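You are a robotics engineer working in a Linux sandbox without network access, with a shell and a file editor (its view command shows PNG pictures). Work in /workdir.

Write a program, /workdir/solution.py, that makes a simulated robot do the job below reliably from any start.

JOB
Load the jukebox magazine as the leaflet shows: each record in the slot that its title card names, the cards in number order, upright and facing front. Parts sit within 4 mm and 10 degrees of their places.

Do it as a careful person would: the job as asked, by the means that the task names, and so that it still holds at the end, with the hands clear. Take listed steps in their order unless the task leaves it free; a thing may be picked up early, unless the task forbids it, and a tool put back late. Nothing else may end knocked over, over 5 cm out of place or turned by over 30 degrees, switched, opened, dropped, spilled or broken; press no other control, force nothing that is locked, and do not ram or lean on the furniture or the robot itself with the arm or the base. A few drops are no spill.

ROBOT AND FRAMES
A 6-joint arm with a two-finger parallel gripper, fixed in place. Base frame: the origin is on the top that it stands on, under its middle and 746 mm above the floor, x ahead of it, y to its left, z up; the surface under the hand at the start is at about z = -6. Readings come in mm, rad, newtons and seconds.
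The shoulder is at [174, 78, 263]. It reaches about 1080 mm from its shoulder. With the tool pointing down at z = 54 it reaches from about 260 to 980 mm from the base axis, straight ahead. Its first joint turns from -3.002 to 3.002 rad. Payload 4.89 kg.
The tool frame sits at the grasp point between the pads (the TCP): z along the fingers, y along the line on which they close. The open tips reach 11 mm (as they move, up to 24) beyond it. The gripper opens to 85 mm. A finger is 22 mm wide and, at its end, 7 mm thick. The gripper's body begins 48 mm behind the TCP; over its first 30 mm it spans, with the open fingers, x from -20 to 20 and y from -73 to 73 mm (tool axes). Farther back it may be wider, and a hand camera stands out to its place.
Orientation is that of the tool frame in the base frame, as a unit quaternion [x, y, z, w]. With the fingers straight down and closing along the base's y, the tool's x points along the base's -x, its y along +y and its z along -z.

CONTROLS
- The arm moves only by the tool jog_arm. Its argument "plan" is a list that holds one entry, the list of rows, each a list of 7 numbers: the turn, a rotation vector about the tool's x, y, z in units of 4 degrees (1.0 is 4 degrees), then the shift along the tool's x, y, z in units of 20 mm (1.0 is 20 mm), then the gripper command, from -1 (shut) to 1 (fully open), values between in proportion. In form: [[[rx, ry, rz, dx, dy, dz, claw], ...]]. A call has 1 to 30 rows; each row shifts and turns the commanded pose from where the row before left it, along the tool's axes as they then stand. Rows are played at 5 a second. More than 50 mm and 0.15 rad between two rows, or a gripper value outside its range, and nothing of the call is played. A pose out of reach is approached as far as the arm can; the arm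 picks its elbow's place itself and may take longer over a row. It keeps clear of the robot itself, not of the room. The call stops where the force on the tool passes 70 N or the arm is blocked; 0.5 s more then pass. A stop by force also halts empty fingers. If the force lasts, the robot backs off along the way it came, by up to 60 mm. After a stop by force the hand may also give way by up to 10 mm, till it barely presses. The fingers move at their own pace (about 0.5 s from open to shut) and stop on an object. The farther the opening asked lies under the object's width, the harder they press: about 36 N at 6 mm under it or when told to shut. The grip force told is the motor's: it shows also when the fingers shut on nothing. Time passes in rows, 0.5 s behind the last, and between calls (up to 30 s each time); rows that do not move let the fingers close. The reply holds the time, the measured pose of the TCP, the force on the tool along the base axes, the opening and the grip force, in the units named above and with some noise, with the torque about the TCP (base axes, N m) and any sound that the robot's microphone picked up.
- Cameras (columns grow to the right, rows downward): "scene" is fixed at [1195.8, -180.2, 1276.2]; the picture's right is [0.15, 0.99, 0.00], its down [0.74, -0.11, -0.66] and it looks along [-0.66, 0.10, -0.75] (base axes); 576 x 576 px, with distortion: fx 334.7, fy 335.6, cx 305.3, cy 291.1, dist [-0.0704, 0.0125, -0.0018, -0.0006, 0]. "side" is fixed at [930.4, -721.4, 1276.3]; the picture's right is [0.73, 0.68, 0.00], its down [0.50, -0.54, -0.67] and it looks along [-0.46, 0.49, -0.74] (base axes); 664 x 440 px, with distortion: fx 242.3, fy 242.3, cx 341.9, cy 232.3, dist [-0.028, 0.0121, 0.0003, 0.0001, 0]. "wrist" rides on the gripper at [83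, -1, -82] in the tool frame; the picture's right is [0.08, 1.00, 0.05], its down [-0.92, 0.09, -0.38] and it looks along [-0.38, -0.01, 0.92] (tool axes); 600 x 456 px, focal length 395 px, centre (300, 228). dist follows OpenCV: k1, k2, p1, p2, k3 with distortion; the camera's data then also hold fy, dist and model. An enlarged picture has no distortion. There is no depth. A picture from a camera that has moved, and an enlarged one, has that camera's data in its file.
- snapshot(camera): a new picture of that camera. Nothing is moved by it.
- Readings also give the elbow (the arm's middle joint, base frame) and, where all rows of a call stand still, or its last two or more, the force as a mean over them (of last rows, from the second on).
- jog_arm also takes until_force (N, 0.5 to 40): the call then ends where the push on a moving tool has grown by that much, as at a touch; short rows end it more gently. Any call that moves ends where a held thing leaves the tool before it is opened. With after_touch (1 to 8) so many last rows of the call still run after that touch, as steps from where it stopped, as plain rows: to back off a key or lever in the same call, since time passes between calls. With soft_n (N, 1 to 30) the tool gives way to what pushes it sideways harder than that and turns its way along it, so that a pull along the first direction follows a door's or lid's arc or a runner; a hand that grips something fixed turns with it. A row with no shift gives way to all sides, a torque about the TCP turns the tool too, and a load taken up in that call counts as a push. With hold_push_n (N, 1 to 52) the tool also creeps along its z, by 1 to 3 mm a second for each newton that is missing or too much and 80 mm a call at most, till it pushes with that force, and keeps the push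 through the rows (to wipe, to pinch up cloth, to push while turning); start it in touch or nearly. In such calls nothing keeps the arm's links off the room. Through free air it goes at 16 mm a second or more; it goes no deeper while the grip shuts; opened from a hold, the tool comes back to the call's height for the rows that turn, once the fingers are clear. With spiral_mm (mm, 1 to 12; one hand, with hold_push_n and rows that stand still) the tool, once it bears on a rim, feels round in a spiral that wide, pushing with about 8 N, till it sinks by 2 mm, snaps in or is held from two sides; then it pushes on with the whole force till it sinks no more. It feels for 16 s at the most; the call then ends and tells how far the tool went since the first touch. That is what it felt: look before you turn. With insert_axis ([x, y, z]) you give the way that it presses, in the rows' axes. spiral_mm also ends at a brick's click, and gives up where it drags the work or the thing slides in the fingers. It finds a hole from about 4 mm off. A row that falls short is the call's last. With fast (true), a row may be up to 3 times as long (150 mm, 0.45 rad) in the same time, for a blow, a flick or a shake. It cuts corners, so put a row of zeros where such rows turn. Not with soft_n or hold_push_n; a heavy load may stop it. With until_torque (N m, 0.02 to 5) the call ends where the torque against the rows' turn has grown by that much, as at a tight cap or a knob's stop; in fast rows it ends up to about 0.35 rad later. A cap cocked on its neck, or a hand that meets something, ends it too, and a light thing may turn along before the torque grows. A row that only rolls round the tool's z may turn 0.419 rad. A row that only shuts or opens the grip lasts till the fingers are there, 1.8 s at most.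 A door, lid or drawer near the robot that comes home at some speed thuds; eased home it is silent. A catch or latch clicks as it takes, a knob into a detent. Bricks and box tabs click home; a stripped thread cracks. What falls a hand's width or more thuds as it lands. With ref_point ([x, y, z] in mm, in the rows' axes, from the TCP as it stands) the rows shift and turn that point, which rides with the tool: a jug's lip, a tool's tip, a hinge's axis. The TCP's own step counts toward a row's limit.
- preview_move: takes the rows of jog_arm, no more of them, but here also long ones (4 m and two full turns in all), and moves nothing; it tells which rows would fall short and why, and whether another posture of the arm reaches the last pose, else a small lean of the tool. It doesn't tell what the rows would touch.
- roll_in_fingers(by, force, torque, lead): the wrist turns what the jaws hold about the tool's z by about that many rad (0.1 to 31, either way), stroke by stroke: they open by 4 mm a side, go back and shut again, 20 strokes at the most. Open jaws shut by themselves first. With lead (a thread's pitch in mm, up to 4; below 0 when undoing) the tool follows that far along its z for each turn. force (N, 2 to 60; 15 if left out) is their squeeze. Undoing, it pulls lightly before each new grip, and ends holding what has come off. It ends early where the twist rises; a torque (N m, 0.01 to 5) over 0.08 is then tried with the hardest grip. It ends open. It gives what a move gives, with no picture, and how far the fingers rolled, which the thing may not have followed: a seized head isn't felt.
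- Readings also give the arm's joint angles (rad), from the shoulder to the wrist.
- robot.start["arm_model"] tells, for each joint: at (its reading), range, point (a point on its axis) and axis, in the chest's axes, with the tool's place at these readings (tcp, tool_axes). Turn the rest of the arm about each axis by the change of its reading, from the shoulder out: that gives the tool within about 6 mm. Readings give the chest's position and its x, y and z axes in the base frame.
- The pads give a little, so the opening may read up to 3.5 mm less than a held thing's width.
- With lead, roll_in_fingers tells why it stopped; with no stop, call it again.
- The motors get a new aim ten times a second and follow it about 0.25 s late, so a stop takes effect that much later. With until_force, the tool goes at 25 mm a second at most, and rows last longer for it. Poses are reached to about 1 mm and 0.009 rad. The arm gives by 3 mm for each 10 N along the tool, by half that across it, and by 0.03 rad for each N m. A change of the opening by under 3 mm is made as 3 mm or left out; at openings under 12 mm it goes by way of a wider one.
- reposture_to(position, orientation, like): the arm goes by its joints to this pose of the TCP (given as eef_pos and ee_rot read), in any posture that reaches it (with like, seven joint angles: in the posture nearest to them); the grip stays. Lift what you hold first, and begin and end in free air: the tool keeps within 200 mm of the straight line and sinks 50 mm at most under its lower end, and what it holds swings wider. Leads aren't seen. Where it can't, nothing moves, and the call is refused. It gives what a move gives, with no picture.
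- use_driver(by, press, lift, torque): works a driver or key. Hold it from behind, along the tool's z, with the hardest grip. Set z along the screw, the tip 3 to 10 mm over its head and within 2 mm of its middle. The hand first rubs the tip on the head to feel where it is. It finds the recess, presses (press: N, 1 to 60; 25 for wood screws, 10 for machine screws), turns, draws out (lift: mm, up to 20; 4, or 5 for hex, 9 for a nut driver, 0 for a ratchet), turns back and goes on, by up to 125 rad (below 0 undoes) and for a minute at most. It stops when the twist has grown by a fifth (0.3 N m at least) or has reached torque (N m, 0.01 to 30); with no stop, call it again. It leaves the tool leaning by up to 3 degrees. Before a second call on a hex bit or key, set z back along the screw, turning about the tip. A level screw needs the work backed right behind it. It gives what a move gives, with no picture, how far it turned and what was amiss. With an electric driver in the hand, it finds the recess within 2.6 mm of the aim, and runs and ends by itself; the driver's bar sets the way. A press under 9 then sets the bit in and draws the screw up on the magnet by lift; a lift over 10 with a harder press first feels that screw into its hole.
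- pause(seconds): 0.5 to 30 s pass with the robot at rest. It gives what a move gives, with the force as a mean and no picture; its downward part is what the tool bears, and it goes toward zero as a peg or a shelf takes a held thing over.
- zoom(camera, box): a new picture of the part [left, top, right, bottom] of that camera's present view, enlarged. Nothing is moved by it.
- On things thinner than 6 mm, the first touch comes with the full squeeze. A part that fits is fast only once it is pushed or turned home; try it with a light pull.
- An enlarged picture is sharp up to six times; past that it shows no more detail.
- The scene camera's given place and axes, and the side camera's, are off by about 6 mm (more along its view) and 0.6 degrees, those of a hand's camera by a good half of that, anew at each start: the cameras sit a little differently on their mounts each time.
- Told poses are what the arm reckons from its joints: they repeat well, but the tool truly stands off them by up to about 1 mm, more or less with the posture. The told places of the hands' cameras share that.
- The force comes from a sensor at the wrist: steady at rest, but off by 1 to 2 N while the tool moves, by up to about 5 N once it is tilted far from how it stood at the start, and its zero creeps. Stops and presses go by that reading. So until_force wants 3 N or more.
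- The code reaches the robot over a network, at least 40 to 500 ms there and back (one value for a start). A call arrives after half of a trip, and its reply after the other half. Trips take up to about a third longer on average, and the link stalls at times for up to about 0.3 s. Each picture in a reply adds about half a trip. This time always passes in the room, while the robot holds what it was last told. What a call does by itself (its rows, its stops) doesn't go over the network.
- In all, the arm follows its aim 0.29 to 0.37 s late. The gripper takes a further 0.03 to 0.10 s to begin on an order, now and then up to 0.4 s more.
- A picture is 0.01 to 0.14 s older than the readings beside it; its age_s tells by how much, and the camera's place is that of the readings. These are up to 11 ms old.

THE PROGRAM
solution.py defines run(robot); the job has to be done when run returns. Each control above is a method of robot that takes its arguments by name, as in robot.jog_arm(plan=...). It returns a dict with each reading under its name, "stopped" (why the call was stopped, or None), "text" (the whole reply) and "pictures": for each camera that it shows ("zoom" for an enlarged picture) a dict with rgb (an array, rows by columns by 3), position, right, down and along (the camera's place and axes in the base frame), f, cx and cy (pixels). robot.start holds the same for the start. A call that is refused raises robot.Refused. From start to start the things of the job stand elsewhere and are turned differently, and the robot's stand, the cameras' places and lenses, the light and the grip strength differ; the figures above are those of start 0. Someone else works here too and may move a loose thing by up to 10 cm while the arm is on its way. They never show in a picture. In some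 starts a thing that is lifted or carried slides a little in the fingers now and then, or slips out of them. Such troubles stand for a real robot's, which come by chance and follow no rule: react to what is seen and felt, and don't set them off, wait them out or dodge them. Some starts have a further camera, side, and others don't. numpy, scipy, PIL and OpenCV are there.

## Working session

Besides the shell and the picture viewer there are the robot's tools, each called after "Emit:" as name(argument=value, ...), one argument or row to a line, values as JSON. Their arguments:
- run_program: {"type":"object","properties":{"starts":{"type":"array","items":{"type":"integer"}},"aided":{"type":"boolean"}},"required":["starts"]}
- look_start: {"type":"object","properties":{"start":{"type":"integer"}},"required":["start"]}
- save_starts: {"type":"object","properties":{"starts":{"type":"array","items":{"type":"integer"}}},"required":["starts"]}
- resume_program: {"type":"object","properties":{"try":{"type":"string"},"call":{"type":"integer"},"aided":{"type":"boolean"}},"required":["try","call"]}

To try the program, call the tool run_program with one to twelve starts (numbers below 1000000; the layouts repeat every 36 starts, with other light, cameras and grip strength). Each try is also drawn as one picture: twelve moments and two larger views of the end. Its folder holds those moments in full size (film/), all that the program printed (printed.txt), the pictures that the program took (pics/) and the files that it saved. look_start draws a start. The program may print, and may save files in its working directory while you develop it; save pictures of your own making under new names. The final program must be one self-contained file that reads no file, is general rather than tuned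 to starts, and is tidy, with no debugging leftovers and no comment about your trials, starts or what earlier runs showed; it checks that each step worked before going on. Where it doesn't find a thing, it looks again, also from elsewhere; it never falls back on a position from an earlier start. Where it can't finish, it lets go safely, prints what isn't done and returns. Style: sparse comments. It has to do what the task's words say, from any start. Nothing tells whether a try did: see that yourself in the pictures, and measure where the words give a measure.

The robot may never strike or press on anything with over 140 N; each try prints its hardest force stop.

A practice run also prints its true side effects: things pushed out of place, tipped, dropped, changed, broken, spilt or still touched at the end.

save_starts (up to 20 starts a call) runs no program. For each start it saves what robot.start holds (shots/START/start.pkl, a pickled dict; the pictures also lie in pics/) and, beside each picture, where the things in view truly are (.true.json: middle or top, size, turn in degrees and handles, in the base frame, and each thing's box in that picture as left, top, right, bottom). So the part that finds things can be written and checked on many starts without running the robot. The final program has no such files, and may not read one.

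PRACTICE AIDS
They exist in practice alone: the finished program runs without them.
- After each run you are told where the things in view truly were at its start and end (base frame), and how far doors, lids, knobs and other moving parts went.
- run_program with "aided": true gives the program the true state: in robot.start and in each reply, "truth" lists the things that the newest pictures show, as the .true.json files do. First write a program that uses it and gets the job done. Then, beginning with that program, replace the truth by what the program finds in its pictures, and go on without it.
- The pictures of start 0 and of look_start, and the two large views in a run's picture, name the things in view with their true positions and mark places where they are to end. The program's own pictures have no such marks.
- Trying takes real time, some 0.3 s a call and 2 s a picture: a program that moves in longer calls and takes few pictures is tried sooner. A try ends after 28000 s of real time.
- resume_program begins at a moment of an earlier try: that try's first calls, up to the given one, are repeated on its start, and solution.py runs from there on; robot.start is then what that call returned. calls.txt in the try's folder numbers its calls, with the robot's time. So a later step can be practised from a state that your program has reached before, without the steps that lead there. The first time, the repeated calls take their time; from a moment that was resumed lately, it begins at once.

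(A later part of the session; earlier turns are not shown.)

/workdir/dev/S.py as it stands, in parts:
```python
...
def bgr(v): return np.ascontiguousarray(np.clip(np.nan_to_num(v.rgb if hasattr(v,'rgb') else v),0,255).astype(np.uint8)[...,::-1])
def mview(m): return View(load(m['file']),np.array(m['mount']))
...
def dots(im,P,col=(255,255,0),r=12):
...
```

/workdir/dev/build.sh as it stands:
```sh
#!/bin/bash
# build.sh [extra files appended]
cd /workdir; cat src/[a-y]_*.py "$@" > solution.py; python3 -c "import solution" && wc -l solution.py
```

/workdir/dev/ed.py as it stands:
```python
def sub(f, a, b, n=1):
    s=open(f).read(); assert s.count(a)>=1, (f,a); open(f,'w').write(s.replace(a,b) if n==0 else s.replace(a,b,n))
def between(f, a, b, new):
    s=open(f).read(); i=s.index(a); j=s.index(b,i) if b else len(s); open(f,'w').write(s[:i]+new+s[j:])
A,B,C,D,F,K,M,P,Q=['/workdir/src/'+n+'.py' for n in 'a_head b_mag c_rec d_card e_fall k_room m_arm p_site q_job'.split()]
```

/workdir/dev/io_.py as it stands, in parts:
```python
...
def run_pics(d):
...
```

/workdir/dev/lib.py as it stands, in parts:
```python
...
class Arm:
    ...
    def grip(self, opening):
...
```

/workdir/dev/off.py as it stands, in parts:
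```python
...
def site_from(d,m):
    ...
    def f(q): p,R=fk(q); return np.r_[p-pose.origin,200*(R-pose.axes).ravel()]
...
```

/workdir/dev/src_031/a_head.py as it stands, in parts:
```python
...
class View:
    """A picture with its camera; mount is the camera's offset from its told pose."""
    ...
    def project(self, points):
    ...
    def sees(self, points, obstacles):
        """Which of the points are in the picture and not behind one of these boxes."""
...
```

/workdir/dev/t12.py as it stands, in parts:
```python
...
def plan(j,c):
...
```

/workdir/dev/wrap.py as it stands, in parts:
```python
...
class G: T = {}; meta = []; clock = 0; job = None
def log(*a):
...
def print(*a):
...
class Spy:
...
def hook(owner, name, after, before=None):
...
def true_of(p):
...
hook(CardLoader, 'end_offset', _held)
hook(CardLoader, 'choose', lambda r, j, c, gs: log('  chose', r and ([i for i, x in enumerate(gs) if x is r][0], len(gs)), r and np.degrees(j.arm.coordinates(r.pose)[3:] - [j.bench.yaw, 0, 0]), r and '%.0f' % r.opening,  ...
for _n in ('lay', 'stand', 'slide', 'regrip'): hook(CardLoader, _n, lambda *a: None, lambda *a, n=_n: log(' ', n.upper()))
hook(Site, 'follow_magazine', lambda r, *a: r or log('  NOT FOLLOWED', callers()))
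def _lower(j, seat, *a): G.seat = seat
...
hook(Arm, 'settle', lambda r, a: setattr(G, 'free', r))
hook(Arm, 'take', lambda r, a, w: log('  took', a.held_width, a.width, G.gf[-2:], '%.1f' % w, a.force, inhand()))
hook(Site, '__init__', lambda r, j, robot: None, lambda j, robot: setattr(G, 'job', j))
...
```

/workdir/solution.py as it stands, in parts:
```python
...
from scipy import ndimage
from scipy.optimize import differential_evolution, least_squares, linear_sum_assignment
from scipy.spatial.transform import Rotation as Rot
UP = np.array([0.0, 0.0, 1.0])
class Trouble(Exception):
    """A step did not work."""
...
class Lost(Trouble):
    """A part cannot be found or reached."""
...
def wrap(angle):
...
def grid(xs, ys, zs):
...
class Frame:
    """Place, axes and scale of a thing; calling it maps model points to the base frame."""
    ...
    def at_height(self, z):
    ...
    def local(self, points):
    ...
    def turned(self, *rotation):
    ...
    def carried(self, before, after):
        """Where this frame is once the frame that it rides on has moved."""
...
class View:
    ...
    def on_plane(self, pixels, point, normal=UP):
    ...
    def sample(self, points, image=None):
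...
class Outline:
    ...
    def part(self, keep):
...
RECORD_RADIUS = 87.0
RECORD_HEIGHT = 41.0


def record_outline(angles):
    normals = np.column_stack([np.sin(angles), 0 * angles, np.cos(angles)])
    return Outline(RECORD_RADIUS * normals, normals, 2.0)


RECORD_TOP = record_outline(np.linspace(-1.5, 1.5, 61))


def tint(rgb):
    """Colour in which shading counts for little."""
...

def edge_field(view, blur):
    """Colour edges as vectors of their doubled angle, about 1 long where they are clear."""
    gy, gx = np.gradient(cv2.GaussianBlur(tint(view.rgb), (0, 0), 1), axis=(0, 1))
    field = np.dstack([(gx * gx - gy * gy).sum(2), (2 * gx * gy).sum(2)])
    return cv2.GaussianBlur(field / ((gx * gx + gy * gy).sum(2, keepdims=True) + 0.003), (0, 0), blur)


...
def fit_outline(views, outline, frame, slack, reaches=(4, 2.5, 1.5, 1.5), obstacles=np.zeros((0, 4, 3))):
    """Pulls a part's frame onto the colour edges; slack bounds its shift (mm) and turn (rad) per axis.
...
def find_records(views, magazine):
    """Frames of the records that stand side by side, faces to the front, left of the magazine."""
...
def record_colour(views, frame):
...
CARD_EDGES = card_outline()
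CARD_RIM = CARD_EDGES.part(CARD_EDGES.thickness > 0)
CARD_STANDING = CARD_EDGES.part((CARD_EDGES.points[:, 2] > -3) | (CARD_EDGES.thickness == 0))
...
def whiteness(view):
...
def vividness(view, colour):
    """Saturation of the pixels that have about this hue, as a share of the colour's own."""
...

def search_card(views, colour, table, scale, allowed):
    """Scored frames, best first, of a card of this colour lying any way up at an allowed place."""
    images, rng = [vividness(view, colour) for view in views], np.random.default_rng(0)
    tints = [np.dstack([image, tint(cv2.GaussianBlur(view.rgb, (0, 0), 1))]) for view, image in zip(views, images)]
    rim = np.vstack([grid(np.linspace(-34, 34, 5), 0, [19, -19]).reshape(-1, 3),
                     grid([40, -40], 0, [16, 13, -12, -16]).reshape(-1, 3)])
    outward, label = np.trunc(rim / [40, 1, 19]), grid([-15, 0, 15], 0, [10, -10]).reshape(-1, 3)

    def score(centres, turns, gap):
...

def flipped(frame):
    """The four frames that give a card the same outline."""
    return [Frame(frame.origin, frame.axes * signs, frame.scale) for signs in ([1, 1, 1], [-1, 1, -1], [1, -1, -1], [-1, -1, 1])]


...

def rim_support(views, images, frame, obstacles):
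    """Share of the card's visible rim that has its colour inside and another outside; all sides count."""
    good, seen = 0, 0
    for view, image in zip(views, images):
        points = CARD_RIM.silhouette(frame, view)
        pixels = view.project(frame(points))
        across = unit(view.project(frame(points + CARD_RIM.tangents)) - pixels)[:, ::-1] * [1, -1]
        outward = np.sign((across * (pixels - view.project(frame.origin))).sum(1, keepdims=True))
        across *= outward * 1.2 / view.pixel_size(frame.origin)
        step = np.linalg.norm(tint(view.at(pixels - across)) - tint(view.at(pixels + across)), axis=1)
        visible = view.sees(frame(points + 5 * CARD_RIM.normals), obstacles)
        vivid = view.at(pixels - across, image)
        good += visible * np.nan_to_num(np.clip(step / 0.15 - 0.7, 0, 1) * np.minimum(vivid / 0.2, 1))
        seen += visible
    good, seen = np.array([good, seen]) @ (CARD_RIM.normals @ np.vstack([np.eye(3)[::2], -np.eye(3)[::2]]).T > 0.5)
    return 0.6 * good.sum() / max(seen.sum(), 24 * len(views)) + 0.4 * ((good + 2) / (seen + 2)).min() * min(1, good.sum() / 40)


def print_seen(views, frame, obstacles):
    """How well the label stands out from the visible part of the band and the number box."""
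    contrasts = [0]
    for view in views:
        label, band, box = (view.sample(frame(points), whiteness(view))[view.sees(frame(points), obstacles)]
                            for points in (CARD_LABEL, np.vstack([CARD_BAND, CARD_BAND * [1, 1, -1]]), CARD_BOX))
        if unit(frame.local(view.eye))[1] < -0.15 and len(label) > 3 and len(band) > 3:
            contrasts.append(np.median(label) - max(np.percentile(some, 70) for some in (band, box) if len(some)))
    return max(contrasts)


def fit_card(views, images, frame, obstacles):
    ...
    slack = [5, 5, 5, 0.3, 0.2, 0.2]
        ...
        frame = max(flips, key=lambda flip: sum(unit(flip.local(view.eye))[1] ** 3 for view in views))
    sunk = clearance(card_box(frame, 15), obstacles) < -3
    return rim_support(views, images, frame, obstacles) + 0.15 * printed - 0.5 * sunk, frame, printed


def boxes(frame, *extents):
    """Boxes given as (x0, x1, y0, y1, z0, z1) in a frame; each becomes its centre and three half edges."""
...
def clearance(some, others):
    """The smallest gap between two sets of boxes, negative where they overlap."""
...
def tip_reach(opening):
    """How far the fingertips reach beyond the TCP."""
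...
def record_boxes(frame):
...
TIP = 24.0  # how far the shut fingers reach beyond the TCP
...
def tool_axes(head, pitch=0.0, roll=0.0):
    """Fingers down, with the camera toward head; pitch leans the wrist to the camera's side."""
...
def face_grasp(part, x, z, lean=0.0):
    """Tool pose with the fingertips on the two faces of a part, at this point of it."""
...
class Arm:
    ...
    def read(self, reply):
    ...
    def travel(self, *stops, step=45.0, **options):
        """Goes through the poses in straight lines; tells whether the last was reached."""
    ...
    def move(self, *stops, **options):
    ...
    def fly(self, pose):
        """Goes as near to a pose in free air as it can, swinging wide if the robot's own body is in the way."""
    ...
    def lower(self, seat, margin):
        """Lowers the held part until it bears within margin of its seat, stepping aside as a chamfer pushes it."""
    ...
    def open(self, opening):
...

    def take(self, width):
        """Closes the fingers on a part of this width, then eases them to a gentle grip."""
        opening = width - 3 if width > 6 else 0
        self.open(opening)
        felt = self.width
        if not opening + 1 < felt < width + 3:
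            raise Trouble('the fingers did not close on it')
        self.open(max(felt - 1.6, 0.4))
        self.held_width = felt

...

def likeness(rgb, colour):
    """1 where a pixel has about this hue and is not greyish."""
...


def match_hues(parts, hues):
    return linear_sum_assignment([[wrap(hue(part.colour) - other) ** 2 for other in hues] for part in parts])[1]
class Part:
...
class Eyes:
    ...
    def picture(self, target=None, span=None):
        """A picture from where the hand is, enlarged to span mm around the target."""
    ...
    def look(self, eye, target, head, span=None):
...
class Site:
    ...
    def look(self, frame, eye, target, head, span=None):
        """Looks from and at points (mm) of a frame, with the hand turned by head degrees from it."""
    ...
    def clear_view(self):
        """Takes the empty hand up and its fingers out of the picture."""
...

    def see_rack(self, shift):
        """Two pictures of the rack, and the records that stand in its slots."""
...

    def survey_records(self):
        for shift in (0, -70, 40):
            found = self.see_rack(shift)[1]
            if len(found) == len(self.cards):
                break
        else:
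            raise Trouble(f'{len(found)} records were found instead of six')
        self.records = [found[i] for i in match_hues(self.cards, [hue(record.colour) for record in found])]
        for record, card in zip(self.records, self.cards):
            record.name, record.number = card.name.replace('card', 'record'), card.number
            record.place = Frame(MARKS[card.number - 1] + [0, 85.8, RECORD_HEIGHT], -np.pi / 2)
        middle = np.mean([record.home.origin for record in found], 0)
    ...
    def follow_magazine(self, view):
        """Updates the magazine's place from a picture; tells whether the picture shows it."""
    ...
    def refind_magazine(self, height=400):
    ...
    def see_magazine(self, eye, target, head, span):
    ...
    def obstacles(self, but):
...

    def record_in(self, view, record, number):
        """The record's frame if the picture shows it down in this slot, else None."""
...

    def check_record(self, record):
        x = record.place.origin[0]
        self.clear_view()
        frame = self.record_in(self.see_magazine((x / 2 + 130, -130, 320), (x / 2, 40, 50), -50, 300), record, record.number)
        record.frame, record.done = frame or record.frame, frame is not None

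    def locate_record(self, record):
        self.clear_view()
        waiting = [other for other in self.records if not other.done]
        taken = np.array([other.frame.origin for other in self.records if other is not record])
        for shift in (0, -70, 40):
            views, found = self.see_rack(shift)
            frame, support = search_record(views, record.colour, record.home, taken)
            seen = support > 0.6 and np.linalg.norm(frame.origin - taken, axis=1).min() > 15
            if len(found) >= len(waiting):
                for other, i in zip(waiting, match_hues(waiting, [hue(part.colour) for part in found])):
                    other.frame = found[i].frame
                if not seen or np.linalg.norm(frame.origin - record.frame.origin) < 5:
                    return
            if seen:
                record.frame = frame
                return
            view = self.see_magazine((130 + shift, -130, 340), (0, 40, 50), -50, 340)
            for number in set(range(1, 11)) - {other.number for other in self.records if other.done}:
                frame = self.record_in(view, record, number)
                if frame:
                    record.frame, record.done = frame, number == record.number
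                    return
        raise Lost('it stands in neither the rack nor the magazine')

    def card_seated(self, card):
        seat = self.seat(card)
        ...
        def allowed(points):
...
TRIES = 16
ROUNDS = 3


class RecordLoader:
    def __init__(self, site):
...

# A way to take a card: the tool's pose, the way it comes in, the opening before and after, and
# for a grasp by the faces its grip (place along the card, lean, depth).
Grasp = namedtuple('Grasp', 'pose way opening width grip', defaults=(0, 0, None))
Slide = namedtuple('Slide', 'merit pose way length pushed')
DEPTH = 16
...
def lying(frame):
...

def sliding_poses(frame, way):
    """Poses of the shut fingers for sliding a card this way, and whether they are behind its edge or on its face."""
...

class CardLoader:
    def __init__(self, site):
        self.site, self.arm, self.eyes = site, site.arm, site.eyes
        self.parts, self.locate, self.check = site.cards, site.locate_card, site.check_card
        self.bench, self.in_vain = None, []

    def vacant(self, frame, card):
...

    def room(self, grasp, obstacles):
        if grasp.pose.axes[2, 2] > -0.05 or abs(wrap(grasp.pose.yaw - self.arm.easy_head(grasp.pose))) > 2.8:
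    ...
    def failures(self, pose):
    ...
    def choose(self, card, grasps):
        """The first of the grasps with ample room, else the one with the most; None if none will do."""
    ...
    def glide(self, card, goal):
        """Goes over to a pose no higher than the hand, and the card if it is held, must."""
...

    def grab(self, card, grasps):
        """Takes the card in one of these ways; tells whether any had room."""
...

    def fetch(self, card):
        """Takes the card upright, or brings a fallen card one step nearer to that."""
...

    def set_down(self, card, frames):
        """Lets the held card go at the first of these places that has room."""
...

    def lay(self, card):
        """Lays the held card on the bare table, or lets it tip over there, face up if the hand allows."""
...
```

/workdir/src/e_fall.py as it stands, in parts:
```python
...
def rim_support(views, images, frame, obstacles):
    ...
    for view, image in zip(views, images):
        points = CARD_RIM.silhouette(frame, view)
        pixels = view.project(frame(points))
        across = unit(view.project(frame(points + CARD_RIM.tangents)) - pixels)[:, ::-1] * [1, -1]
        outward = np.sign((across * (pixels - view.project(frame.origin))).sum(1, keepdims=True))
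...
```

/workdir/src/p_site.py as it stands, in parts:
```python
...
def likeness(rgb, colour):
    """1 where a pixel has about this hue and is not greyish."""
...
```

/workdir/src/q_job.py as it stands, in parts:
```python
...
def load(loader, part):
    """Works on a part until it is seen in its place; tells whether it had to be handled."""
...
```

```bash
cd /workdir && cat dev/S.py; python3 - <<'P'
exec(open('/workdir/dev/ed.py').read())
between(F,'def search_card(','def flipped(','''def scatter(views, images, table, height, rng):
    """Random points up to this height over the table, mostly behind the pixels that these images light up."""
    points = []
    for view, image in zip(views, images):
        weights = image.astype(float).ravel() ** 3 + 1e-9
        rows, columns = np.unravel_index(rng.choice(image.size, 12000, p=weights / weights.sum()), image.shape)
        points.append(view.on_plane(np.column_stack([columns, rows]), np.outer(table + height * rng.random(12000) ** 2, UP)))
    return np.vstack(points)


def evolve(score, centres, turns, levers, rng):
    """Scores, centres and turns, best first, that ever finer random steps reach from the best of those given."""
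    scores = score(centres, turns, 4.5)
    for count, brood, gap, stride in [(400, 10, 4.5, 8), (120, 25, 4, 5), (40, 60, 2.5, 2.5), (16, 100, 1.6, 1.5)]:
        keep = np.argsort(-scores)[:count]
        centres, turns = centres[keep], turns[keep]
        for _ in range(9):
            steps = rng.normal(0, stride, (len(keep), brood, 6)) * np.linspace(0, 1, brood)[:, None]
            steps = steps.reshape(-1, 6)
            centres = np.repeat(centres, brood, 0) + steps[:, :3]
            turns = np.repeat(turns, brood, 0) @ Rot.from_rotvec(steps[:, 3:] / levers).as_matrix()
            scores = score(centres, turns, gap)
            best = scores.reshape(-1, brood).argmax(1) + brood * np.arange(len(keep))
            centres, turns, scores = centres[best], turns[best], scores[best]
    return [(scores[i], centres[i], turns[i]) for i in np.argsort(-scores)]


def rim_score(inside, outside):
    """How well samples of vividness and tint on the two sides of a rim show the edge of a coloured part."""
    step, vivid = inside - outside, np.minimum(inside[..., 0] / 0.35, 1)
    edge = np.clip(np.linalg.norm(step[..., 1:], axis=-1) / 0.2 - 0.3, 0, 1)
    return np.nan_to_num(vivid * (0.2 + 0.4 * edge) + 0.4 * np.clip(step[..., 0] / 0.2, -0.5, 1)).mean(1)


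def search_card(views, colour, table, scale, allowed):
    """Scored frames, best first, of a card of this colour lying any way up at an allowed place."""
    images, rng = [vividness(view, colour) for view in views], np.random.default_rng(0)
    tints = [np.dstack([image, tint(cv2.GaussianBlur(view.rgb, (0, 0), 1))]) for view, image in zip(views, images)]
    rim = np.vstack([grid(np.linspace(-34, 34, 5), 0, [19, -19]).reshape(-1, 3),
                     grid([40, -40], 0, [16, 13, -12, -16]).reshape(-1, 3)])
    outward, label = np.trunc(rim / [40, 1, 19]), grid([-15, 0, 15], 0, [10, -10]).reshape(-1, 3)

    def score(centres, turns, gap):
        def placed(points, step):
            return centres[:, None] + scale * np.stack([points - step, points + step])[:, None] @ turns.swapaxes(1, 2)

        rims, labels, total = placed(rim, gap * outward), placed(label, label * [0, 0, 0.3]), 0
        for view, image in zip(views, tints):
            inside, outside = view.sample(rims, image)
            vivid = np.nan_to_num(np.minimum(inside[..., 0] / 0.35, 1)).mean(1)
            lighter = np.nan_to_num(np.clip(np.subtract(*view.sample(labels, whiteness(view))) / 0.4, 0, 1))
            total += rim_score(inside, outside) + 0.4 * np.sqrt(lighter[:, ::2].mean(1) * lighter[:, 1::2].mean(1)) * vivid
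        return total / len(views) - 0.02 * np.maximum(table - rims[0, ..., 2].min(1), 0)

    centres = scatter(views, images, table, 70, rng)
    centres = centres[allowed(centres)]
    if len(centres) < 10:
        return []
    turns = Rot.from_euler('ZYX', rng.laplace([0, 0, np.pi / 2], [9, 0.35, 0.6], centres.shape)).as_matrix()
    return [(merit, Frame(*pose, scale)) for merit, *pose in evolve(score, centres, turns, [18, 35, 35], rng)]


def search_record(views, colour, table, scale):
    """Frames, best first, of a record of this colour that stands, leans or lies anywhere in the pictures."""
    images, rng = [vividness(view, colour) for view in views], np.random.default_rng(0)
    tints = [np.dstack([image, tint(cv2.GaussianBlur(view.rgb, (0, 0), 1))]) for view, image in zip(views, images)]

    def score(centres, turns, gap):
        spokes = scale * RECORD_RIM.normals[::5] @ turns.swapaxes(1, 2)
        rims = centres[:, None] + np.multiply.outer(RECORD_RADIUS + np.array([-0.6, 0.6]) * gap ** 2, spokes)
        total = sum(rim_score(*view.sample(rims, image)) for view, image in zip(views, tints))
        return total / len(views) - 0.02 * np.maximum(table - rims[0, ..., 2].min(1), 0)

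    points = scatter(views, images, table, 260, rng)
    turns = Rot.from_quat(rng.normal(size=(len(points), 4))).as_matrix()
    return [Frame(*pose, scale) for _, *pose in evolve(score, points + 68 * turns[:, :, 0], turns, 60, rng)]


def upright(frame):
    """A record's frame, turned about its axle till z points up its face."""
    return frame.turned(0, np.arctan2(frame.axes[2, 0], frame.axes[2, 2]), 0)


''')
sub(F,'''def rim_support(views, images, frame, obstacles):
    """Share of the card's visible rim''','''def rim_support(views, images, rim, frame, obstacles):
    """Share of a part's visible rim''')
s=open(F).read(); i=s.index('def rim_support'); j=s.index('def print_seen'); open(F,'w').write(s[:i]+s[i:j].replace('CARD_RIM','rim')+s[j:])
sub(F,'rim_support(views, images, frame, obstacles) +','rim_support(views, images, CARD_RIM, frame, obstacles) +')
open(F,'a').write('''

def fit_record(views, images, frame, obstacles):
    """Refines a record's frame; gives its confidence and the frame."""
    frame = upright(fit_outline(views, RECORD_RIM, frame, [5, 5, 5, 0.1, 1e-4, 0.1], obstacles=obstacles)[0])
    sunk = clearance(boxes(frame, (-45, 45, -0.1, 0.1, -25, 60)), obstacles) < -8
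    return rim_support(views, images, RECORD_RIM, frame, obstacles) - 0.5 * sunk, frame
''')
sub(C,'RECORD_TOP = record_outline(np.linspace(-1.5, 1.5, 61))\n','RECORD_TOP = record_outline(np.linspace(-1.5, 1.5, 61))\nRECORD_RIM = record_outline(np.arange(100) * np.pi / 50)\n')
P
cat > dev/t21.py <<'P'
exec(open('/workdir/dev/off.py').read())
np.set_printoptions(suppress=True,precision=0,linewidth=200)
for d in sys.argv[1:]:
    ms=run_pics(d); done=[]
    for a,b in zip(ms,ms[1:]):
        if a['tag'].endswith('see_rack') and b['tag'].endswith('see_rack') and a['part'] not in done and a['part']:
            done.append(a['part']); j=site_from(d,b); views=[mview(a),mview(b)]
            r=[r for r in j.records if r.name==a['part']][0]; t0=time.time(); ob=j.obstacles(r)
            im=[vividness(v,r.colour) for v in views]
            fs=search_record(views,r.colour,j.table,j.rack.scale); t1=time.time()
            fits=[fit_record(views,im,f,ob) for f in fs[:4]]; c,f=max(fits,key=lambda x:x[0]); t=b['truth'][r.name]
            print(d[-7:],r.name[:3],'%.2f'%c,f.origin-t['centre'],'tilt %.0f'%np.degrees(np.arccos(f.axes[2,1])),t['tilt'],'home %.2f'%fit_record(views,im,r.home,ob)[0],'%.0fs'%(t1-t0),flush=True)
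P
cp solution.py /tmp/solution_031.py; dev/build.sh; export OMP_NUM_THREADS=1; python3 dev/t21.py runs/030_start30 > /tmp/a.txt & python3 dev/t21.py runs/030_start31 runs/030_start5; wait; cat /tmp/a.txt
```

```text
import glob,sys
for _f in sorted(glob.glob('/workdir/src/[a-y]_*.py')): exec(compile(open(_f).read(),_f,'exec'))
sys.path.insert(0,'/workdir/dev')
from io_ import load,run_pics,mont
np.set_printoptions(suppress=True,precision=2,linewidth=200)
def true_mag(T):
    m=T['record magazine'];s=(m['size'][0]+m['size'][1])/(271+234.2);yaw=np.radians(m['yaw'])
    return Frame(np.array(m['centre'])+about_z(yaw)@[0,-40.2*s,28.8*s],yaw,s)
def bgr(v): return np.ascontiguousarray(np.clip(np.nan_to_num(v.rgb if hasattr(v,'rgb') else v),0,255).astype(np.uint8)[...,::-1])
def mview(m): return View(load(m['file']),np.array(m['mount']))
def mmag(m): return Frame(m['mag'][:3],m['mag'][3],m['mag'][4])
def mtool(m): return Frame(m['pos'],np.array(m['axes']))
def dots(im,P,col=(255,255,0),r=12):
    for p in np.reshape(P,(-1,2)):
        if np.isfinite(p).all() and abs(p).max()<5000: cv2.circle(im,tuple(np.round(p*16).astype(int)),r,col,-1,cv2.LINE_AA,4)
    return im
1524 solution.py
start31 red 0.64 [-0. -1. -1.] tilt 89 91 home 0.64 1s
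start31 yel 0.96 [ 0. -2. -2.] tilt 87 87 home 0.43 1s
start31 gre 0.58 [-5. -4. -3.] tilt 96 93 home 0.31 1s
start31 blu 0.46 [ 0. -0. -1.] tilt 92 92 home 0.46 1s
start31 ora 0.87 [-0.  0. -0.] tilt 77 77 home 0.11 1s
start31 pur 0.52 [ 1. -1. -1.] tilt 89 91 home 0.52 1s
_start5 red 0.57 [-0.  0. -0.] tilt 93 88 home 0.57 1s
_start5 yel 0.41 [-870.  746.  791.] tilt 92 90 home 0.06 1s
_start5 gre 0.40 [ 0.  0. -1.] tilt 88 88 home 0.40 1s
_start5 blu 0.89 [ 1. -2. -0.] tilt 179 180 home 0.00 1s
_start5 ora 0.69 [ 0. -1. -2.] tilt 88 87 home 0.54 1s
_start5 pur 0.74 [-1. -0. -1.] tilt 91 91 home 0.73 1s
start30 red 0.81 [-0.  0. -0.] tilt 90 90 home 0.81 1s
start30 yel 0.87 [-0.  0. -1.] tilt 92 92 home 0.86 1s
start30 gre 0.61 [-1. -0. -0.] tilt 90 89 home 0.60 1s
start30 blu 0.67 [ 0.  0. -0.] tilt 93 87 home 0.53 1s
start30 ora 0.50 [0. 1. 0.] tilt 17 17 home 0.10 1s
start30 pur 0.71 [-0.  0. -0.] tilt 87 93 home 0.71 1s
```

```bash
cd /workdir && cat > dev/t21.py <<'P'
exec(open('/workdir/dev/off.py').read())
np.set_printoptions(suppress=True,precision=0,linewidth=200); ims=[]
for d in sys.argv[1:]:
    ms=run_pics(d); done=[]
    for a,b in zip(ms,ms[1:]):
        if a['tag'].endswith('see_rack') and b['tag'].endswith('see_rack') and a['part'] not in done and a['part']:
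            done.append(a['part']); j=site_from(d,b); views=[mview(a),mview(b)]
            r=[r for r in j.records if r.name==a['part']][0]; t0=time.time(); ob=j.obstacles(r)
            im=[vividness(v,r.colour) for v in views]
            fs=search_record(views,r.colour,j.table,j.rack.scale); t1=time.time()
            fits=[fit_record(views,im,f,ob) for f in fs[:4]]; c,f=max(fits,key=lambda x:x[0]); t=b['truth'][r.name]
            print(d[-7:],r.name[:3],'%.2f'%c,f.origin-t['centre'],'tilt %.0f'%np.degrees(np.arccos(f.axes[2,1])),t['tilt'],'home %.2f'%fit_record(views,im,r.home,ob)[0],'%.0fs'%(t1-t0),flush=True)
            if c<0.51: ims.append(np.vstack([cv2.resize(dots(bgr(v),v.project(f(RECORD_RIM.points))[v.sees(f(RECORD_RIM.points*1.05),ob)]),(450,342),interpolation=cv2.INTER_AREA) for v in views]))
cv2.imwrite('/tmp/t21.png',np.hstack(ims))
P
export OMP_NUM_THREADS=1; python3 dev/t21.py runs/030_* >/dev/null
```

```text
(no output)
```

View /tmp/t21.png

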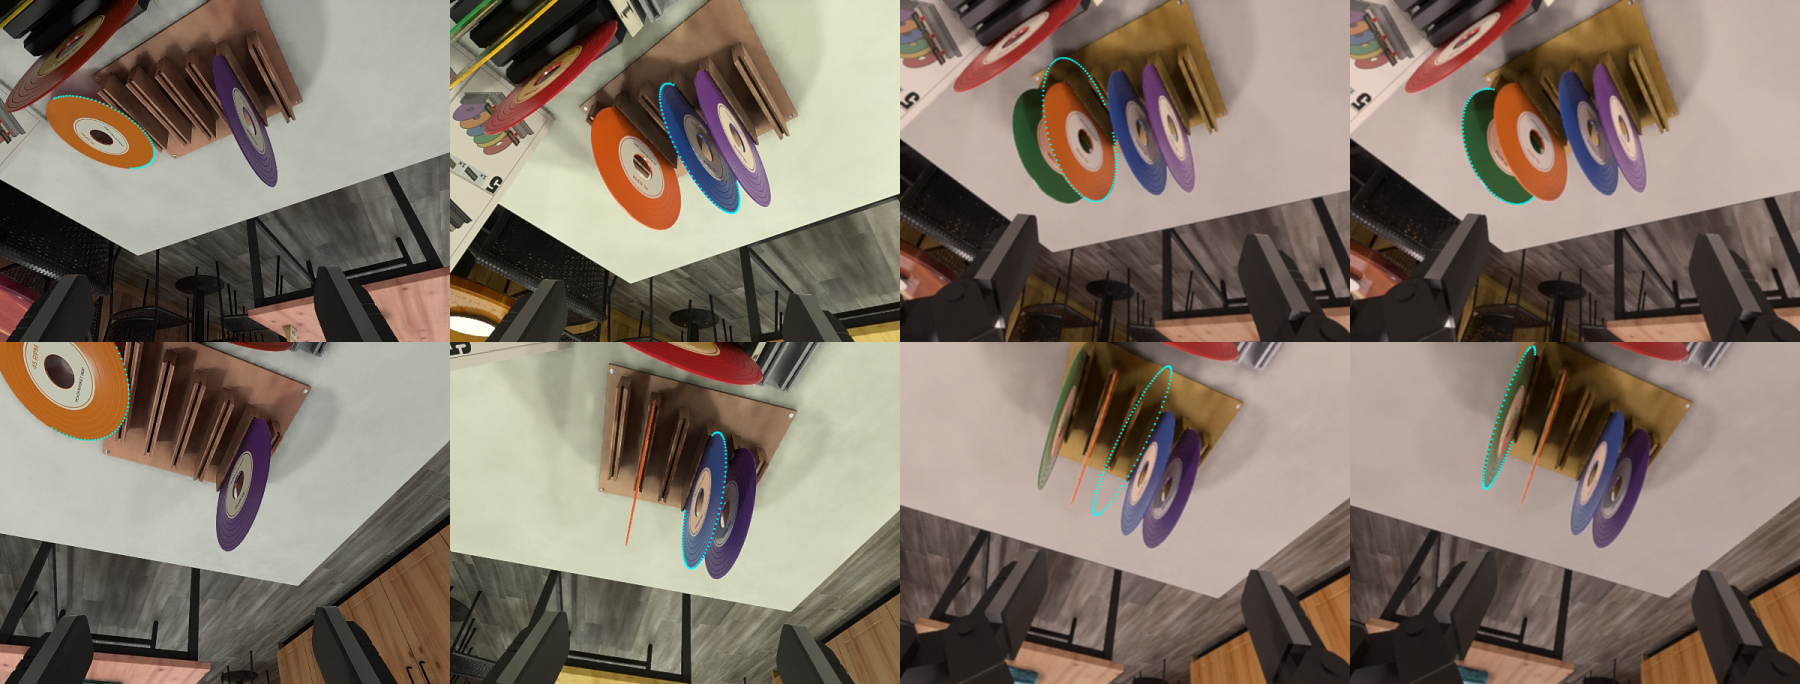

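```bash
cd /workdir && python3 - <<'P'
exec(open('/workdir/dev/ed.py').read())
between(F,'def fit_record(',None,'''def fit_record(views, colour, frame, obstacles):
    """Refines a record's frame; gives the share of its visible rim that fits in place and colour, and the frame."""
    frame, support = fit_outline(views, RECORD_RIM, frame, [5, 5, 5, 0.1, 1e-4, 0.1], obstacles=obstacles)
    visible = np.array([view.sees(frame(1.06 * RECORD_RIM.points), obstacles) for view in views])
    alike = np.array([likeness(view.sample(frame(0.94 * RECORD_RIM.points)), colour) for view in views])
    return min(support, (alike * visible).mean()) / max(visible.mean(), 0.4), upright(frame)
''')
sub(F,'''def rim_support(views, images, rim, frame, obstacles):
    """Share of a part's visible rim''','''def rim_support(views, images, frame, obstacles):
    """Share of the card's visible rim''')
for a in ('silhouette','tangents','normals'): sub(F,' rim.'+a,' CARD_RIM.'+a)
sub(F,'rim_support(views, images, CARD_RIM, frame, obstacles) +','rim_support(views, images, frame, obstacles) +')
P
sed -i 's/fit_record(views,im,/fit_record(views,r.colour,/g; /ims/{/c<0.51/d};/imwrite/d' dev/t21.py; export OMP_NUM_THREADS=1; python3 dev/t21.py runs/030_*; diff <(sed -n '/def rim_support/,/def print_seen/p' src/e_fall.py) <(sed -n '/def rim_support/,/def print_seen/p' dev/src_031/e_fall.py)
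python3 - <<'P'
exec(open('/workdir/dev/off.py').read())
d='/workdir/runs/031_start2026/pics/'
for pair in (['066','069'],['077','081'],['088','092'],['109','112']):
    views=[View(load(d+n+'_zoom.png'),np.zeros(6)) for n in pair]
    col=np.array([135.,25,15])
    fs=search_record(views,col,2.,0.97); c,f=fit_record(views,col,fs[0],np.zeros((0,4,3))); print(c,f.origin,f.axes[:,1])
P
```

```text
start30 red 0.88 [-0.  0. -0.] tilt 90 90 home 0.86 1s
start30 yel 0.95 [-0.  0. -1.] tilt 92 92 home 0.93 1s
start30 gre 0.64 [-1. -0. -0.] tilt 89 89 home 0.63 1s
start30 blu 0.82 [ 0.  0. -0.] tilt 93 87 home 0.83 1s
start30 ora 0.91 [0. 1. 0.] tilt 17 17 home 0.21 1s
start30 pur 0.66 [-0.  0. -0.] tilt 87 93 home 0.65 1s
start31 red 0.89 [-0. -1. -1.] tilt 89 91 home 0.89 1s
start31 yel 0.96 [ 0. -2. -2.] tilt 87 87 home 0.28 1s
start31 gre 0.58 [-5. -4. -3.] tilt 96 93 home 0.42 1s
start31 blu 0.86 [ 0. -0. -1.] tilt 92 92 home 0.85 1s
start31 ora 0.88 [-0.  0. -0.] tilt 103 77 home 0.16 1s
start31 pur 0.56 [ 1. -1. -1.] tilt 91 91 home 0.55 1s
_start5 red 0.85 [-0.  0. -0.] tilt 93 88 home 0.81 1s
_start5 yel 0.34 [-870.  746.  791.] tilt 92 90 home 0.08 1s
_start5 gre 0.53 [ 0.  0. -1.] tilt 92 88 home 0.53 1s
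_start5 blu 0.96 [ 1. -2. -0.] tilt 179 180 home 0.00 1s
_start5 ora 0.90 [ 0. -1. -2.] tilt 88 87 home 0.52 1s
_start5 pur 0.59 [-1. -0. -1.] tilt 91 91 home 0.59 1s
15c15
<     good, seen = np.array([good, seen]) @ (rim.normals @ np.vstack([np.eye(3)[::2], -np.eye(3)[::2]]).T > 0.5)
---
>     good, seen = np.array([good, seen]) @ (CARD_RIM.normals @ np.vstack([np.eye(3)[::2], -np.eye(3)[::2]]).T > 0.5)
0.5054945054945055 [ 328.09 -680.52  102.73] [0.77 0.57 0.29]
0.5588235294117647 [ 330.18 -678.4   103.5 ] [-0.76 -0.56 -0.31]
0.5282051282051282 [ 327.78 -680.42  102.65] [0.77 0.57 0.29]
0.5219780219780219 [ 328.48 -679.29  101.99] [0.77 0.56 0.31]
```

```bash
cd /workdir && sed -i 's/@ (rim.normals/@ (CARD_RIM.normals/' src/e_fall.py; export OMP_NUM_THREADS=1; python3 - <<'P'
exec(open('/workdir/dev/off.py').read())
d='/workdir/runs/031_start2026/pics/'
views=[View(load(d+n+'_zoom.png'),np.zeros(6)) for n in ['066','069','092','097']]
col=np.array([135.,25,15])
for s in (0.97,1.0,1.03):
    fs=search_record(views,col,2.,s); c,f=fit_record(views,col,fs[0],np.zeros((0,4,3))); print(c,f.origin,f.axes[:,1])
cv2.imwrite('/tmp/t21.png',np.hstack([cv2.resize(dots(bgr(v),v.project(f(RECORD_RIM.points))),(400,304),interpolation=cv2.INTER_AREA) for v in views]))
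P
```

```text
0.5661375661375662 [ 328.17 -680.76  102.54] [-0.76 -0.58 -0.29]
0.7967914438502673 [ 328.86 -682.55   99.04] [-0.77 -0.57 -0.28]
0.5447154471544715 [ 328.88 -683.76   95.31] [-0.78 -0.57 -0.27]
```

View /tmp/t21.png

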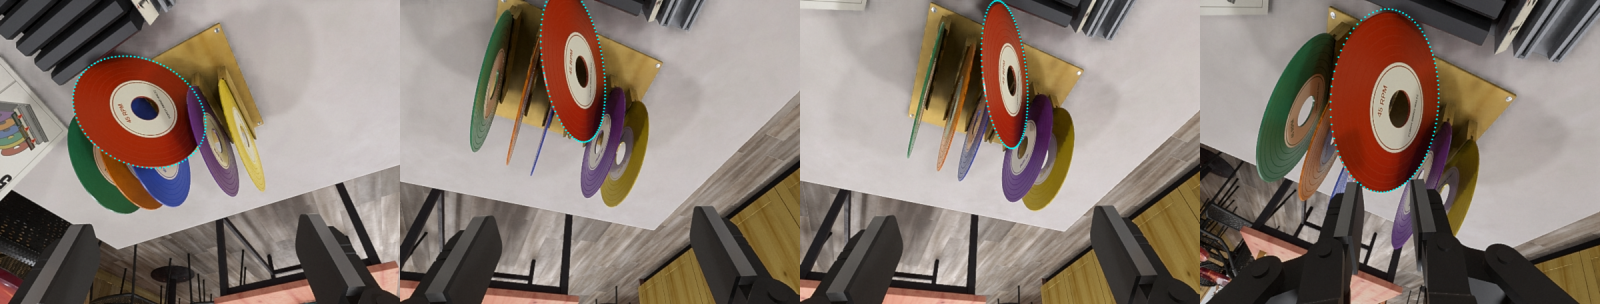

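```bash
cd /workdir && python3 - <<'P'
exec(open('/workdir/dev/ed.py').read())
sub(A,'differential_evolution, ','')
# ---- site
between(P,'    def see_rack(','        self.records = [found[i]','''    def survey_records(self):
        for shift in (0, -70, 40):
            views = [self.look(self.magazine, (-50, shift - 110, 350), (-270, shift + 20, 60), -30, 430),
                     self.look(self.magazine, (-50, shift + 100, 350), (-270, shift + 20, 60), 20, 430)]
            found = [Part('record', frame, record_colour(views, frame))
                     for frame, support in find_records(views, self.magazine) if support > 0.5]
            if len(found) == len(self.cards):
                break
        else:
            raise Trouble(f'{len(found)} records were found instead of six')
''')
between(P,'    def record_in(','    def card_seated(','''    def check_record(self, record):
        x = record.place.origin[0]
        self.clear_view()
        view, seat = self.see_magazine((x / 2 + 130, -130, 320), (x / 2, 40, 50), -50, 300), self.seat(record)
        frame, support = fit_outline([view], RECORD_TOP, seat, [5, 5, 0.05, 0.005, 1e-4, 0.005], (6, 4, 2.5, 1.5))
        alike = likeness(view.sample(frame(0.96 * RECORD_TOP.points[10:-10])), record.colour).mean()
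        record.done = support > max(0.45, 0.95 - alike) and (abs(seat.local(frame.origin)) < [5, 8, 4]).all()
        if record.done:
            record.frame = frame

    def inspect_record(self, record, spot, height):
        """The best fit of the record near a spot, as confidence and frame."""
        spot = Frame(spot, self.magazine.yaw).at_height(max(spot[2], self.table + 60))
        views = [self.look(spot, (x, y, height), (0, 0, 0), head, 1.1 * height)
                 for x, y, head in [(200, 60, 15), (170, -120, -35), (20, -220, -80)]]
        guesses = search_record(views, record.colour, self.table, self.rack.scale)[:4] + [record.home, self.seat(record)]
        return max((fit_record(views, record.colour, frame, self.obstacles(record)) for frame in guesses), key=lambda fit: fit[0])

    def locate_record(self, record):
        self.clear_view()
        for area in [self.rack(30, 0, 0), self.magazine(0, 85, 0), self.magazine(-150, -220, 0), self.rack(-220, 0, 0),
                     self.rack(-170, -260, 0), self.holder(-60, -80, 0)]:
            confidence, frame = self.inspect_record(record, area, 420)
            if confidence > 0.25:
                confidence, frame = self.inspect_record(record, frame.origin, 330)
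            if confidence > 0.5:
                record.frame = frame
                return self.check_record(record)
        raise Lost('it was not found again')

''')
# likeness is needed by fit_record as well: keep it with the other colour helpers
s=open(P).read(); i=s.index('def likeness'); j=s.index('def match_hues'); lk=s[i:j]; open(P,'w').write(s[:i]+s[j:])
sub(C,'def edge_field',lk+'def edge_field')
sub(C,'RECORD_HEIGHT = 41.0\n','RECORD_THICKNESS = 2.0\nRECORD_HEIGHT = 41.0\n'); sub(C,'normals, 2.0)','normals, RECORD_THICKNESS)')
# ---- arm
sub(M,'''    def take(self, width):
        """Closes the fingers on a part of this width, then eases them to a gentle grip."""
        opening = width - 3 if width > 6 else 0
        self.open(opening)
        felt = self.width
        if not opening + 1 < felt < width + 3:
            raise Trouble('the fingers did not close on it')
        self.open(max(felt - 1.6, 0.4))
''','''    def take(self, width, rise=0.0):
        """Closes the fingers gently on a part of this width; one that lies askew between them is lifted by rise to align it."""
        opening = width - 3 if width > 6 else 0
        self.open(opening)
        if rise:
            self.move(self.aim + rise * UP, step=5, until_force=15)
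        felt = self.width
        if not opening + 1 < felt < width + 3:
            raise Trouble('the fingers did not close on it')
        if not rise:
            self.open(max(felt - 1.6, 0.4))
''')
# ---- job
s=open(Q).read()
def cut(a,b):
    global s
    i=s.index(a); j=s.index(b,i); t=s[i:j]; s=s[:i]+s[j:]; return t
cut('class RecordLoader:','# A way to take a card')
shared=cut('    def room(self, grasp','    def grab(')
cut('    def grab(','    def fetch(self, card')
shared2=cut('    def set_down(','    def lay(')
import re
gen=lambda t: re.sub(r'\bcard\b','part',t.replace('card_box','self.shape'))
s=s.replace('''# A way to take a card: the tool's pose, the way it comes in, the opening before and after, and
# for a grasp by the faces its grip (place along the card, lean, depth).
Grasp = namedtuple('Grasp', 'pose way opening width grip', defaults=(0, 0, None))
''','''# A way to take a part: the tool's pose, the way it comes in, the opening before and after, for a grasp
# by the faces its grip (place along the rim, lean, depth), and the rise that aligns the part with the pads.
Grasp = namedtuple('Grasp', 'pose way opening width grip rise', defaults=(0, 0, None, 0))
''').replace('ROUNDS = 3\n\n\n','ROUNDS = 3\n\n')
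s=s.replace('def sliding_poses(','''def by_rim(frame, angle=0.35, lean=0.0, depth=32, spare=24):
    """Fingers on a record's faces at this angle round its rim; lean keeps the hand steeper than the record."""
    square = face_grasp(frame.turned(0, angle, 0), 0, RECORD_RADIUS - depth / frame.scale)
    pivot = Frame(square(0, 0, TIP - depth / 2), square.axes)
    pose = square.carried(pivot, pivot.turned(lean * np.sign(square.axes[2, 1]), 0, 0))
    return Grasp(pose, square.axes[:, 2], spare + depth * np.tan(lean), RECORD_THICKNESS, (angle, lean, depth), 190 * lean)


def by_hole(frame):
    """One fingertip in the hole of a record whose y points down, the other beside its rim."""
    level, width = frame.turned(np.pi / 2, 0, 0), frame.scale * 71.5
    pose = Frame(level(0, RECORD_RADIUS - 71.5 / 2, 1 + tip_reach(width + 9)), level.axes @ tool_axes(0))
    return Grasp(pose, pose.axes[:, 2], width + 9, width)


def sliding_poses(''')
s=s.replace('''class CardLoader:
    def __init__(self, site):
        self.site, self.arm, self.eyes = site, site.arm, site.eyes
        self.parts, self.locate, self.check = site.cards, site.locate_card, site.check_card
        self.bench, self.in_vain = None, []
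''','''class Loader:
    """Takes and sets down parts of one kind; shape gives their boxes, and bands are pairs of points that bear their colour."""

    def __init__(self, site, shape, bands, standoff):
        self.site, self.arm, self.eyes = site, site.arm, site.eyes
        self.shape, self.bands, self.standoff, self.in_vain = shape, bands, standoff, []

'''+gen(shared)+'''    def take(self, part, grasp):
        arm = self.arm
        self.in_vain.append(grasp.pose)
        arm.open(grasp.opening)
        self.glide(part, grasp.pose + -self.standoff * grasp.way)
        bands = part.frame(self.bands[:, :, None] + grid(0, np.arange(-3, 3.1, 0.5), 0))
        if likeness(self.eyes.picture().sample(bands), part.colour).max((1, 2)).mean() < 0.55:
            raise Trouble('it is no longer where it was')
        arm.move(grasp.pose + -(grasp.grip[2] + 4 if grasp.grip else 6) * grasp.way, step=5, until_force=8)
        arm.travel(grasp.pose + (0 if grasp.grip else 6) * grasp.way, step=4 if grasp.grip else 1.5, until_force=5)
        if (arm.pose.origin - grasp.pose.origin) @ grasp.way < (-3 if grasp.grip else 0):
            raise Trouble('a finger came down on something')
        arm.take(grasp.width, grasp.rise)
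        part.grip, self.in_vain = grasp.grip, []
        part.frame += grasp.pose.axes[:, 1] * grasp.pose.local(arm.pose.origin)[1]

    def grab(self, part, grasps):
        """Takes the part in one of these ways; tells whether any had room."""
        grasp = self.choose(part, [grasp for grasp in grasps if grasp.pose.axes[2, 2] < -0.5 and not self.failures(grasp.pose)])
        if grasp:
            self.take(part, grasp)
        return grasp is not None

'''+gen(shared2)+'''
class RecordLoader(Loader):
    def __init__(self, site):
        super().__init__(site, record_boxes, RECORD_TOP.points[:, None] * [[0.98], [-0.98]], 75)
        self.parts, self.locate, self.check = site.records, site.locate_record, site.check_record

    def fetch(self, record):
        """Takes the record by its faces, or puts one that lies flat where that can be done."""
        frame, angles = record.frame, 0.35 * np.array(sorted(range(-8, 10), key=lambda step: abs(step - 0.6)))
        self.arm.fly(by_rim(Frame(frame.origin, self.site.rack.axes)).pose.at_height(max(frame.origin[2], 100) + 180))
        grips = product((0, 0.35, 0.65), (32, 22, 15), (24, 12), angles, flipped(frame)[::3])
        if frame is record.home:
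            self.take(record, by_rim(frame))
        elif not self.grab(record, [by_rim(flip, angle, lean, depth, spare) for lean, depth, spare, angle, flip in grips]):
            if not self.grab(record, [by_hole(flip.turned(0, angle, 0)) for flip in lying(frame)[:1] for angle in angles]):
                raise Lost('the fingers cannot get at it')
            self.lay(record)

    def lay(self, record):
        """Lays a record that is held by its hole on the dividers of the rack or the magazine, where its rim overhangs."""
        rack, magazine, obstacles = self.site.rack, self.site.magazine, self.site.obstacles(record)
        spots = [rack(y / 4, y, 46) for y in (-80, 80, 0)] + [magazine(105, 70, 5)]
        frames = [Frame(spot, yaw, rack.scale).turned(np.sign(record.frame.axes[2, 1]) * np.pi / 2, 0, 0)
                  for spot in spots for yaw in record.frame.yaw + np.arange(6)]
        self.set_down(record, [frame for frame in frames if clearance(record_boxes(frame + 5 * UP), obstacles) > 0])

    def lift(self, record, *onward):
        """Lifts the record over the others, and carries it on at that height."""
        arm, seat = self.arm, self.site.seat(record)
        height = by_rim(seat, depth=record.grip[2]).pose.origin[2] + 2 * RECORD_RADIUS * seat.scale + 45
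        start = [arm.aim + rise * UP for rise in (10, 25, 45, 70) if arm.aim.origin[2] + rise < height]
        arm.move(*start, *(pose.at_height(height) for pose in (arm.aim, *onward)), step=40)

    def put(self, record, frame):
        arm, seat = self.arm, by_rim(frame, depth=record.grip[2]).pose
        arm.move(seat.at_height(arm.aim.origin[2]), seat + 100 * UP, step=30)
        arm.travel(seat + 25 * UP, step=4, until_force=5)
        if not arm.lower(seat, 42):
            raise Trouble('it does not go into the slot')
        arm.open(9)
        arm.move(arm.aim + -45 * seat.axes[:, 2], step=15)

    def insert(self, record):
        site, magazine = self.site, self.site.magazine
        self.lift(record, Frame(magazine(record.place.origin[0] / 2, -30, 0), tool_axes(magazine.yaw - np.pi / 2, 0.05)))
        if not site.follow_magazine(self.eyes.picture(magazine.origin, 260)):
            site.refind_magazine(490)
        self.put(record, site.seat(record))

    def put_away(self, record):
        if record.grip:
            self.lift(record)
            self.put(record, record.home)
        else:
            self.lay(record)


class CardLoader(Loader):
    def __init__(self, site):
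        super().__init__(site, card_box, grid(np.arange(-38, 39, 4), 0, [18, -18]), 45)
        self.parts, self.locate, self.check, self.bench = site.cards, site.locate_card, site.check_card, None
''')
open(Q,'w').write(s)
W='/workdir/dev/wrap.py'
sub(W,"hook(CardLoader, 'choose'","hook(Loader, 'choose'"); sub(W,"[j.bench.yaw, 0, 0]","[j.site.holder.yaw, 0, 0]")
sub(W,"hook(Arm, 'take', lambda r, a, w:","hook(Arm, 'take', lambda r, a, w, *k:")
sub(W,"hook(Site, 'follow_magazine'","hook(Site, 'inspect_record', lambda r, j, c, spot, h: log('  inspect', j.magazine.local(spot)[:2], '%.2f' % r[0], true_of(c) and r[1].origin - true_of(c)[0]))\nhook(RecordLoader, 'lay', lambda *a: None, lambda *a: log('  LAY'))\nhook(Site, 'follow_magazine'")
P
cat > dev/expG.py <<'P'

# deliberate drops of records while they are lifted or carried; no cards
TRIES = 7
_insert = RecordLoader.insert
def insert(self, record):
    if not hasattr(G, 'rng'): G.rng = np.random.default_rng(int(abs(self.site.magazine.origin[0]) * 10)); G.victims = list(range(6))
    k = self.parts.index(record)
    if k in G.victims:
        G.victims.remove(k); G.fuse = int(G.rng.choice([5, 5, 6, 6, 7, 8, 9, 10, 12, 15, 18]))
    _insert(self, record)
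RecordLoader.insert = insert
G.fuse = None
_get = Spy.__getattr__
def _jog(self, plan, **k):
    call = _get(self, 'jog_arm')
    if G.fuse is None or not G.job.arm.held_width:
        G.fuse = None
        return call(plan=plan, **k)
    rows = [r[:6] + [r[6] if i < G.fuse else -0.85] for i, r in enumerate(plan[0][:G.fuse + 3])]
    call(plan=[rows]); r = call(plan=[[[0] * 6 + [-1]]]); log('DROPPED', G.fuse, len(plan[0])); G.fuse = None
    return r
Spy.jog_arm = _jog
_load = load
def load(loader, part):
    if 'card' in part.name: raise Trouble('experiment ends')
    return _load(loader, part)
P
dev/build.sh dev/wrap.py dev/expG.py; python3 -m pyflakes solution.py 2>/dev/null | head
```

```text
1687 solution.py
```

Emit:
run_program(
  starts=[10,0],
  aided=true,
)

```text
start 10: the program ran to its end; ended at 404 s after 240 calls; force stops 0; side effects: none; picture: runs/032_start10/film.png
truly, at the start (base frame, mm): red record middle [351.0, -768.0, 102.0], turned -91.0 degrees; red title card middle [327.0, -264.0, 27.0], turned 89.0 degrees; yellow record middle [432.0, -790.0, 102.0], turned 89.0 degrees; yellow title card middle [440.0, -162.0, 27.0], turned 89.0 degrees; green record middle [232.0, -735.0, 102.0], turned 89.0 degrees; green title card middle [382.0, -266.0, 27.0], turned 89.0 degrees; blue record middle [311.0, -757.0, 102.0], turned -91.0 degrees; blue title card middle [329.0, -160.0, 27.0], turned 89.0 degrees; orange record middle [272.0, -746.0, 102.0], turned 89.0 degrees; orange title card middle [384.0, -161.0, 27.0], turned 89.0 degrees; purple record middle [391.0, -779.0, 102.0], turned 89.0 degrees; purple title card middle [437.0, -267.0, 27.0], turned 89.0 degrees; magazine leaflet middle [68.0, -466.0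, 139.0], turned 80.0 degrees; record magazine middle [345.0, -479.0, 32.0], turned 93.0 degrees
truly, at the end (base frame, mm): red record middle [308.0, -376.0, 65.0], turned -64.0 degrees; red title card middle [327.0, -264.0, 27.0], turned 89.0 degrees; yellow record middle [428.0, -790.0, 102.0], turned 90.0 degrees; yellow title card middle [440.0, -162.0, 27.0], turned 89.0 degrees; green record middle [232.0, -735.0, 102.0], turned 89.0 degrees; green title card middle [382.0, -266.0, 27.0], turned 89.0 degrees; blue record middle [311.0, -757.0, 102.0], turned -91.0 degrees; blue title card middle [329.0, -160.0, 27.0], turned 89.0 degrees; orange record middle [304.0, -590.0, 102.0], turned 3.0 degrees; orange title card middle [384.0, -161.0, 27.0], turned 89.0 degrees; purple record middle [387.0, -779.0, 102.0], turned 89.0 degrees; purple title card middle [437.0, -267.0, 27.0], turned 89.0 degrees; record magazine middle [345.0, -479.0, 32.0], turned 93.0 degrees

start 0: the program ran to its end; ended at 712 s after 487 calls; force stops 0; side effects: jm record0 on the floor; jm record1 on the floor; jm record4 was dropped, not set down; jm record3 was dropped, not set down; jm record1 was dropped, not set down; jm record5 was dropped, not set down; picture: runs/032_start0/film.png
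truly, at the start (base frame, mm): red record middle [756.0, -406.0, 93.0], turned 129.0 degrees; red title card middle [449.0, -18.0, 20.0], turned 129.0 degrees; yellow record middle [865.0, -355.0, 93.0], turned 129.0 degrees; yellow title card middle [468.0, 128.0, 20.0], turned 129.0 degrees; green record middle [683.0, -440.0, 93.0], turned 129.0 degrees; green title card middle [490.0, 15.0, 20.0], turned 129.0 degrees; blue record middle [792.0, -389.0, 93.0], turned 129.0 degrees; blue title card middle [385.0, 60.0, 20.0], turned 129.0 degrees; orange record middle [718.0, -424.0, 93.0], turned 129.0 degrees; orange title card middle [427.0, 94.0, 20.0], turned 129.0 degrees; purple record middle [828.0, -372.0, 93.0], turned 129.0 degrees; purple title card middle [532.0, 49.0, 20.0], turned 129.0 degrees; magazine leaflet middle [460.0, -414.0, 121.0], turned 119.0 degrees; record magazine middle [603.0, -179.0, 25.0], turned 118.0 degrees
truly, at the end (base frame, mm): red record middle [4721.0, -2013.0, -745.0], turned -21.0 degrees; red title card middle [449.0, -18.0, 20.0], turned 129.0 degrees; yellow record middle [4115.0, -2309.0, -735.0], turned 107.0 degrees; yellow title card middle [468.0, 128.0, 20.0], turned 129.0 degrees; green record middle [580.0, -231.0, 93.0], turned 28.0 degrees; green title card middle [490.0, 15.0, 20.0], turned 129.0 degrees; blue record middle [558.0, -190.0, 92.0], turned 28.0 degrees; blue title card middle [385.0, 60.0, 20.0], turned 129.0 degrees; orange record middle [642.0, -398.0, 34.0], turned 86.0 degrees; purple record middle [514.0, -107.0, 93.0], turned 28.0 degrees; purple title card middle [532.0, 49.0, 20.0], turned 129.0 degrees; record magazine middle [603.0, -179.0, 25.0], turned 118.0 degrees
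```

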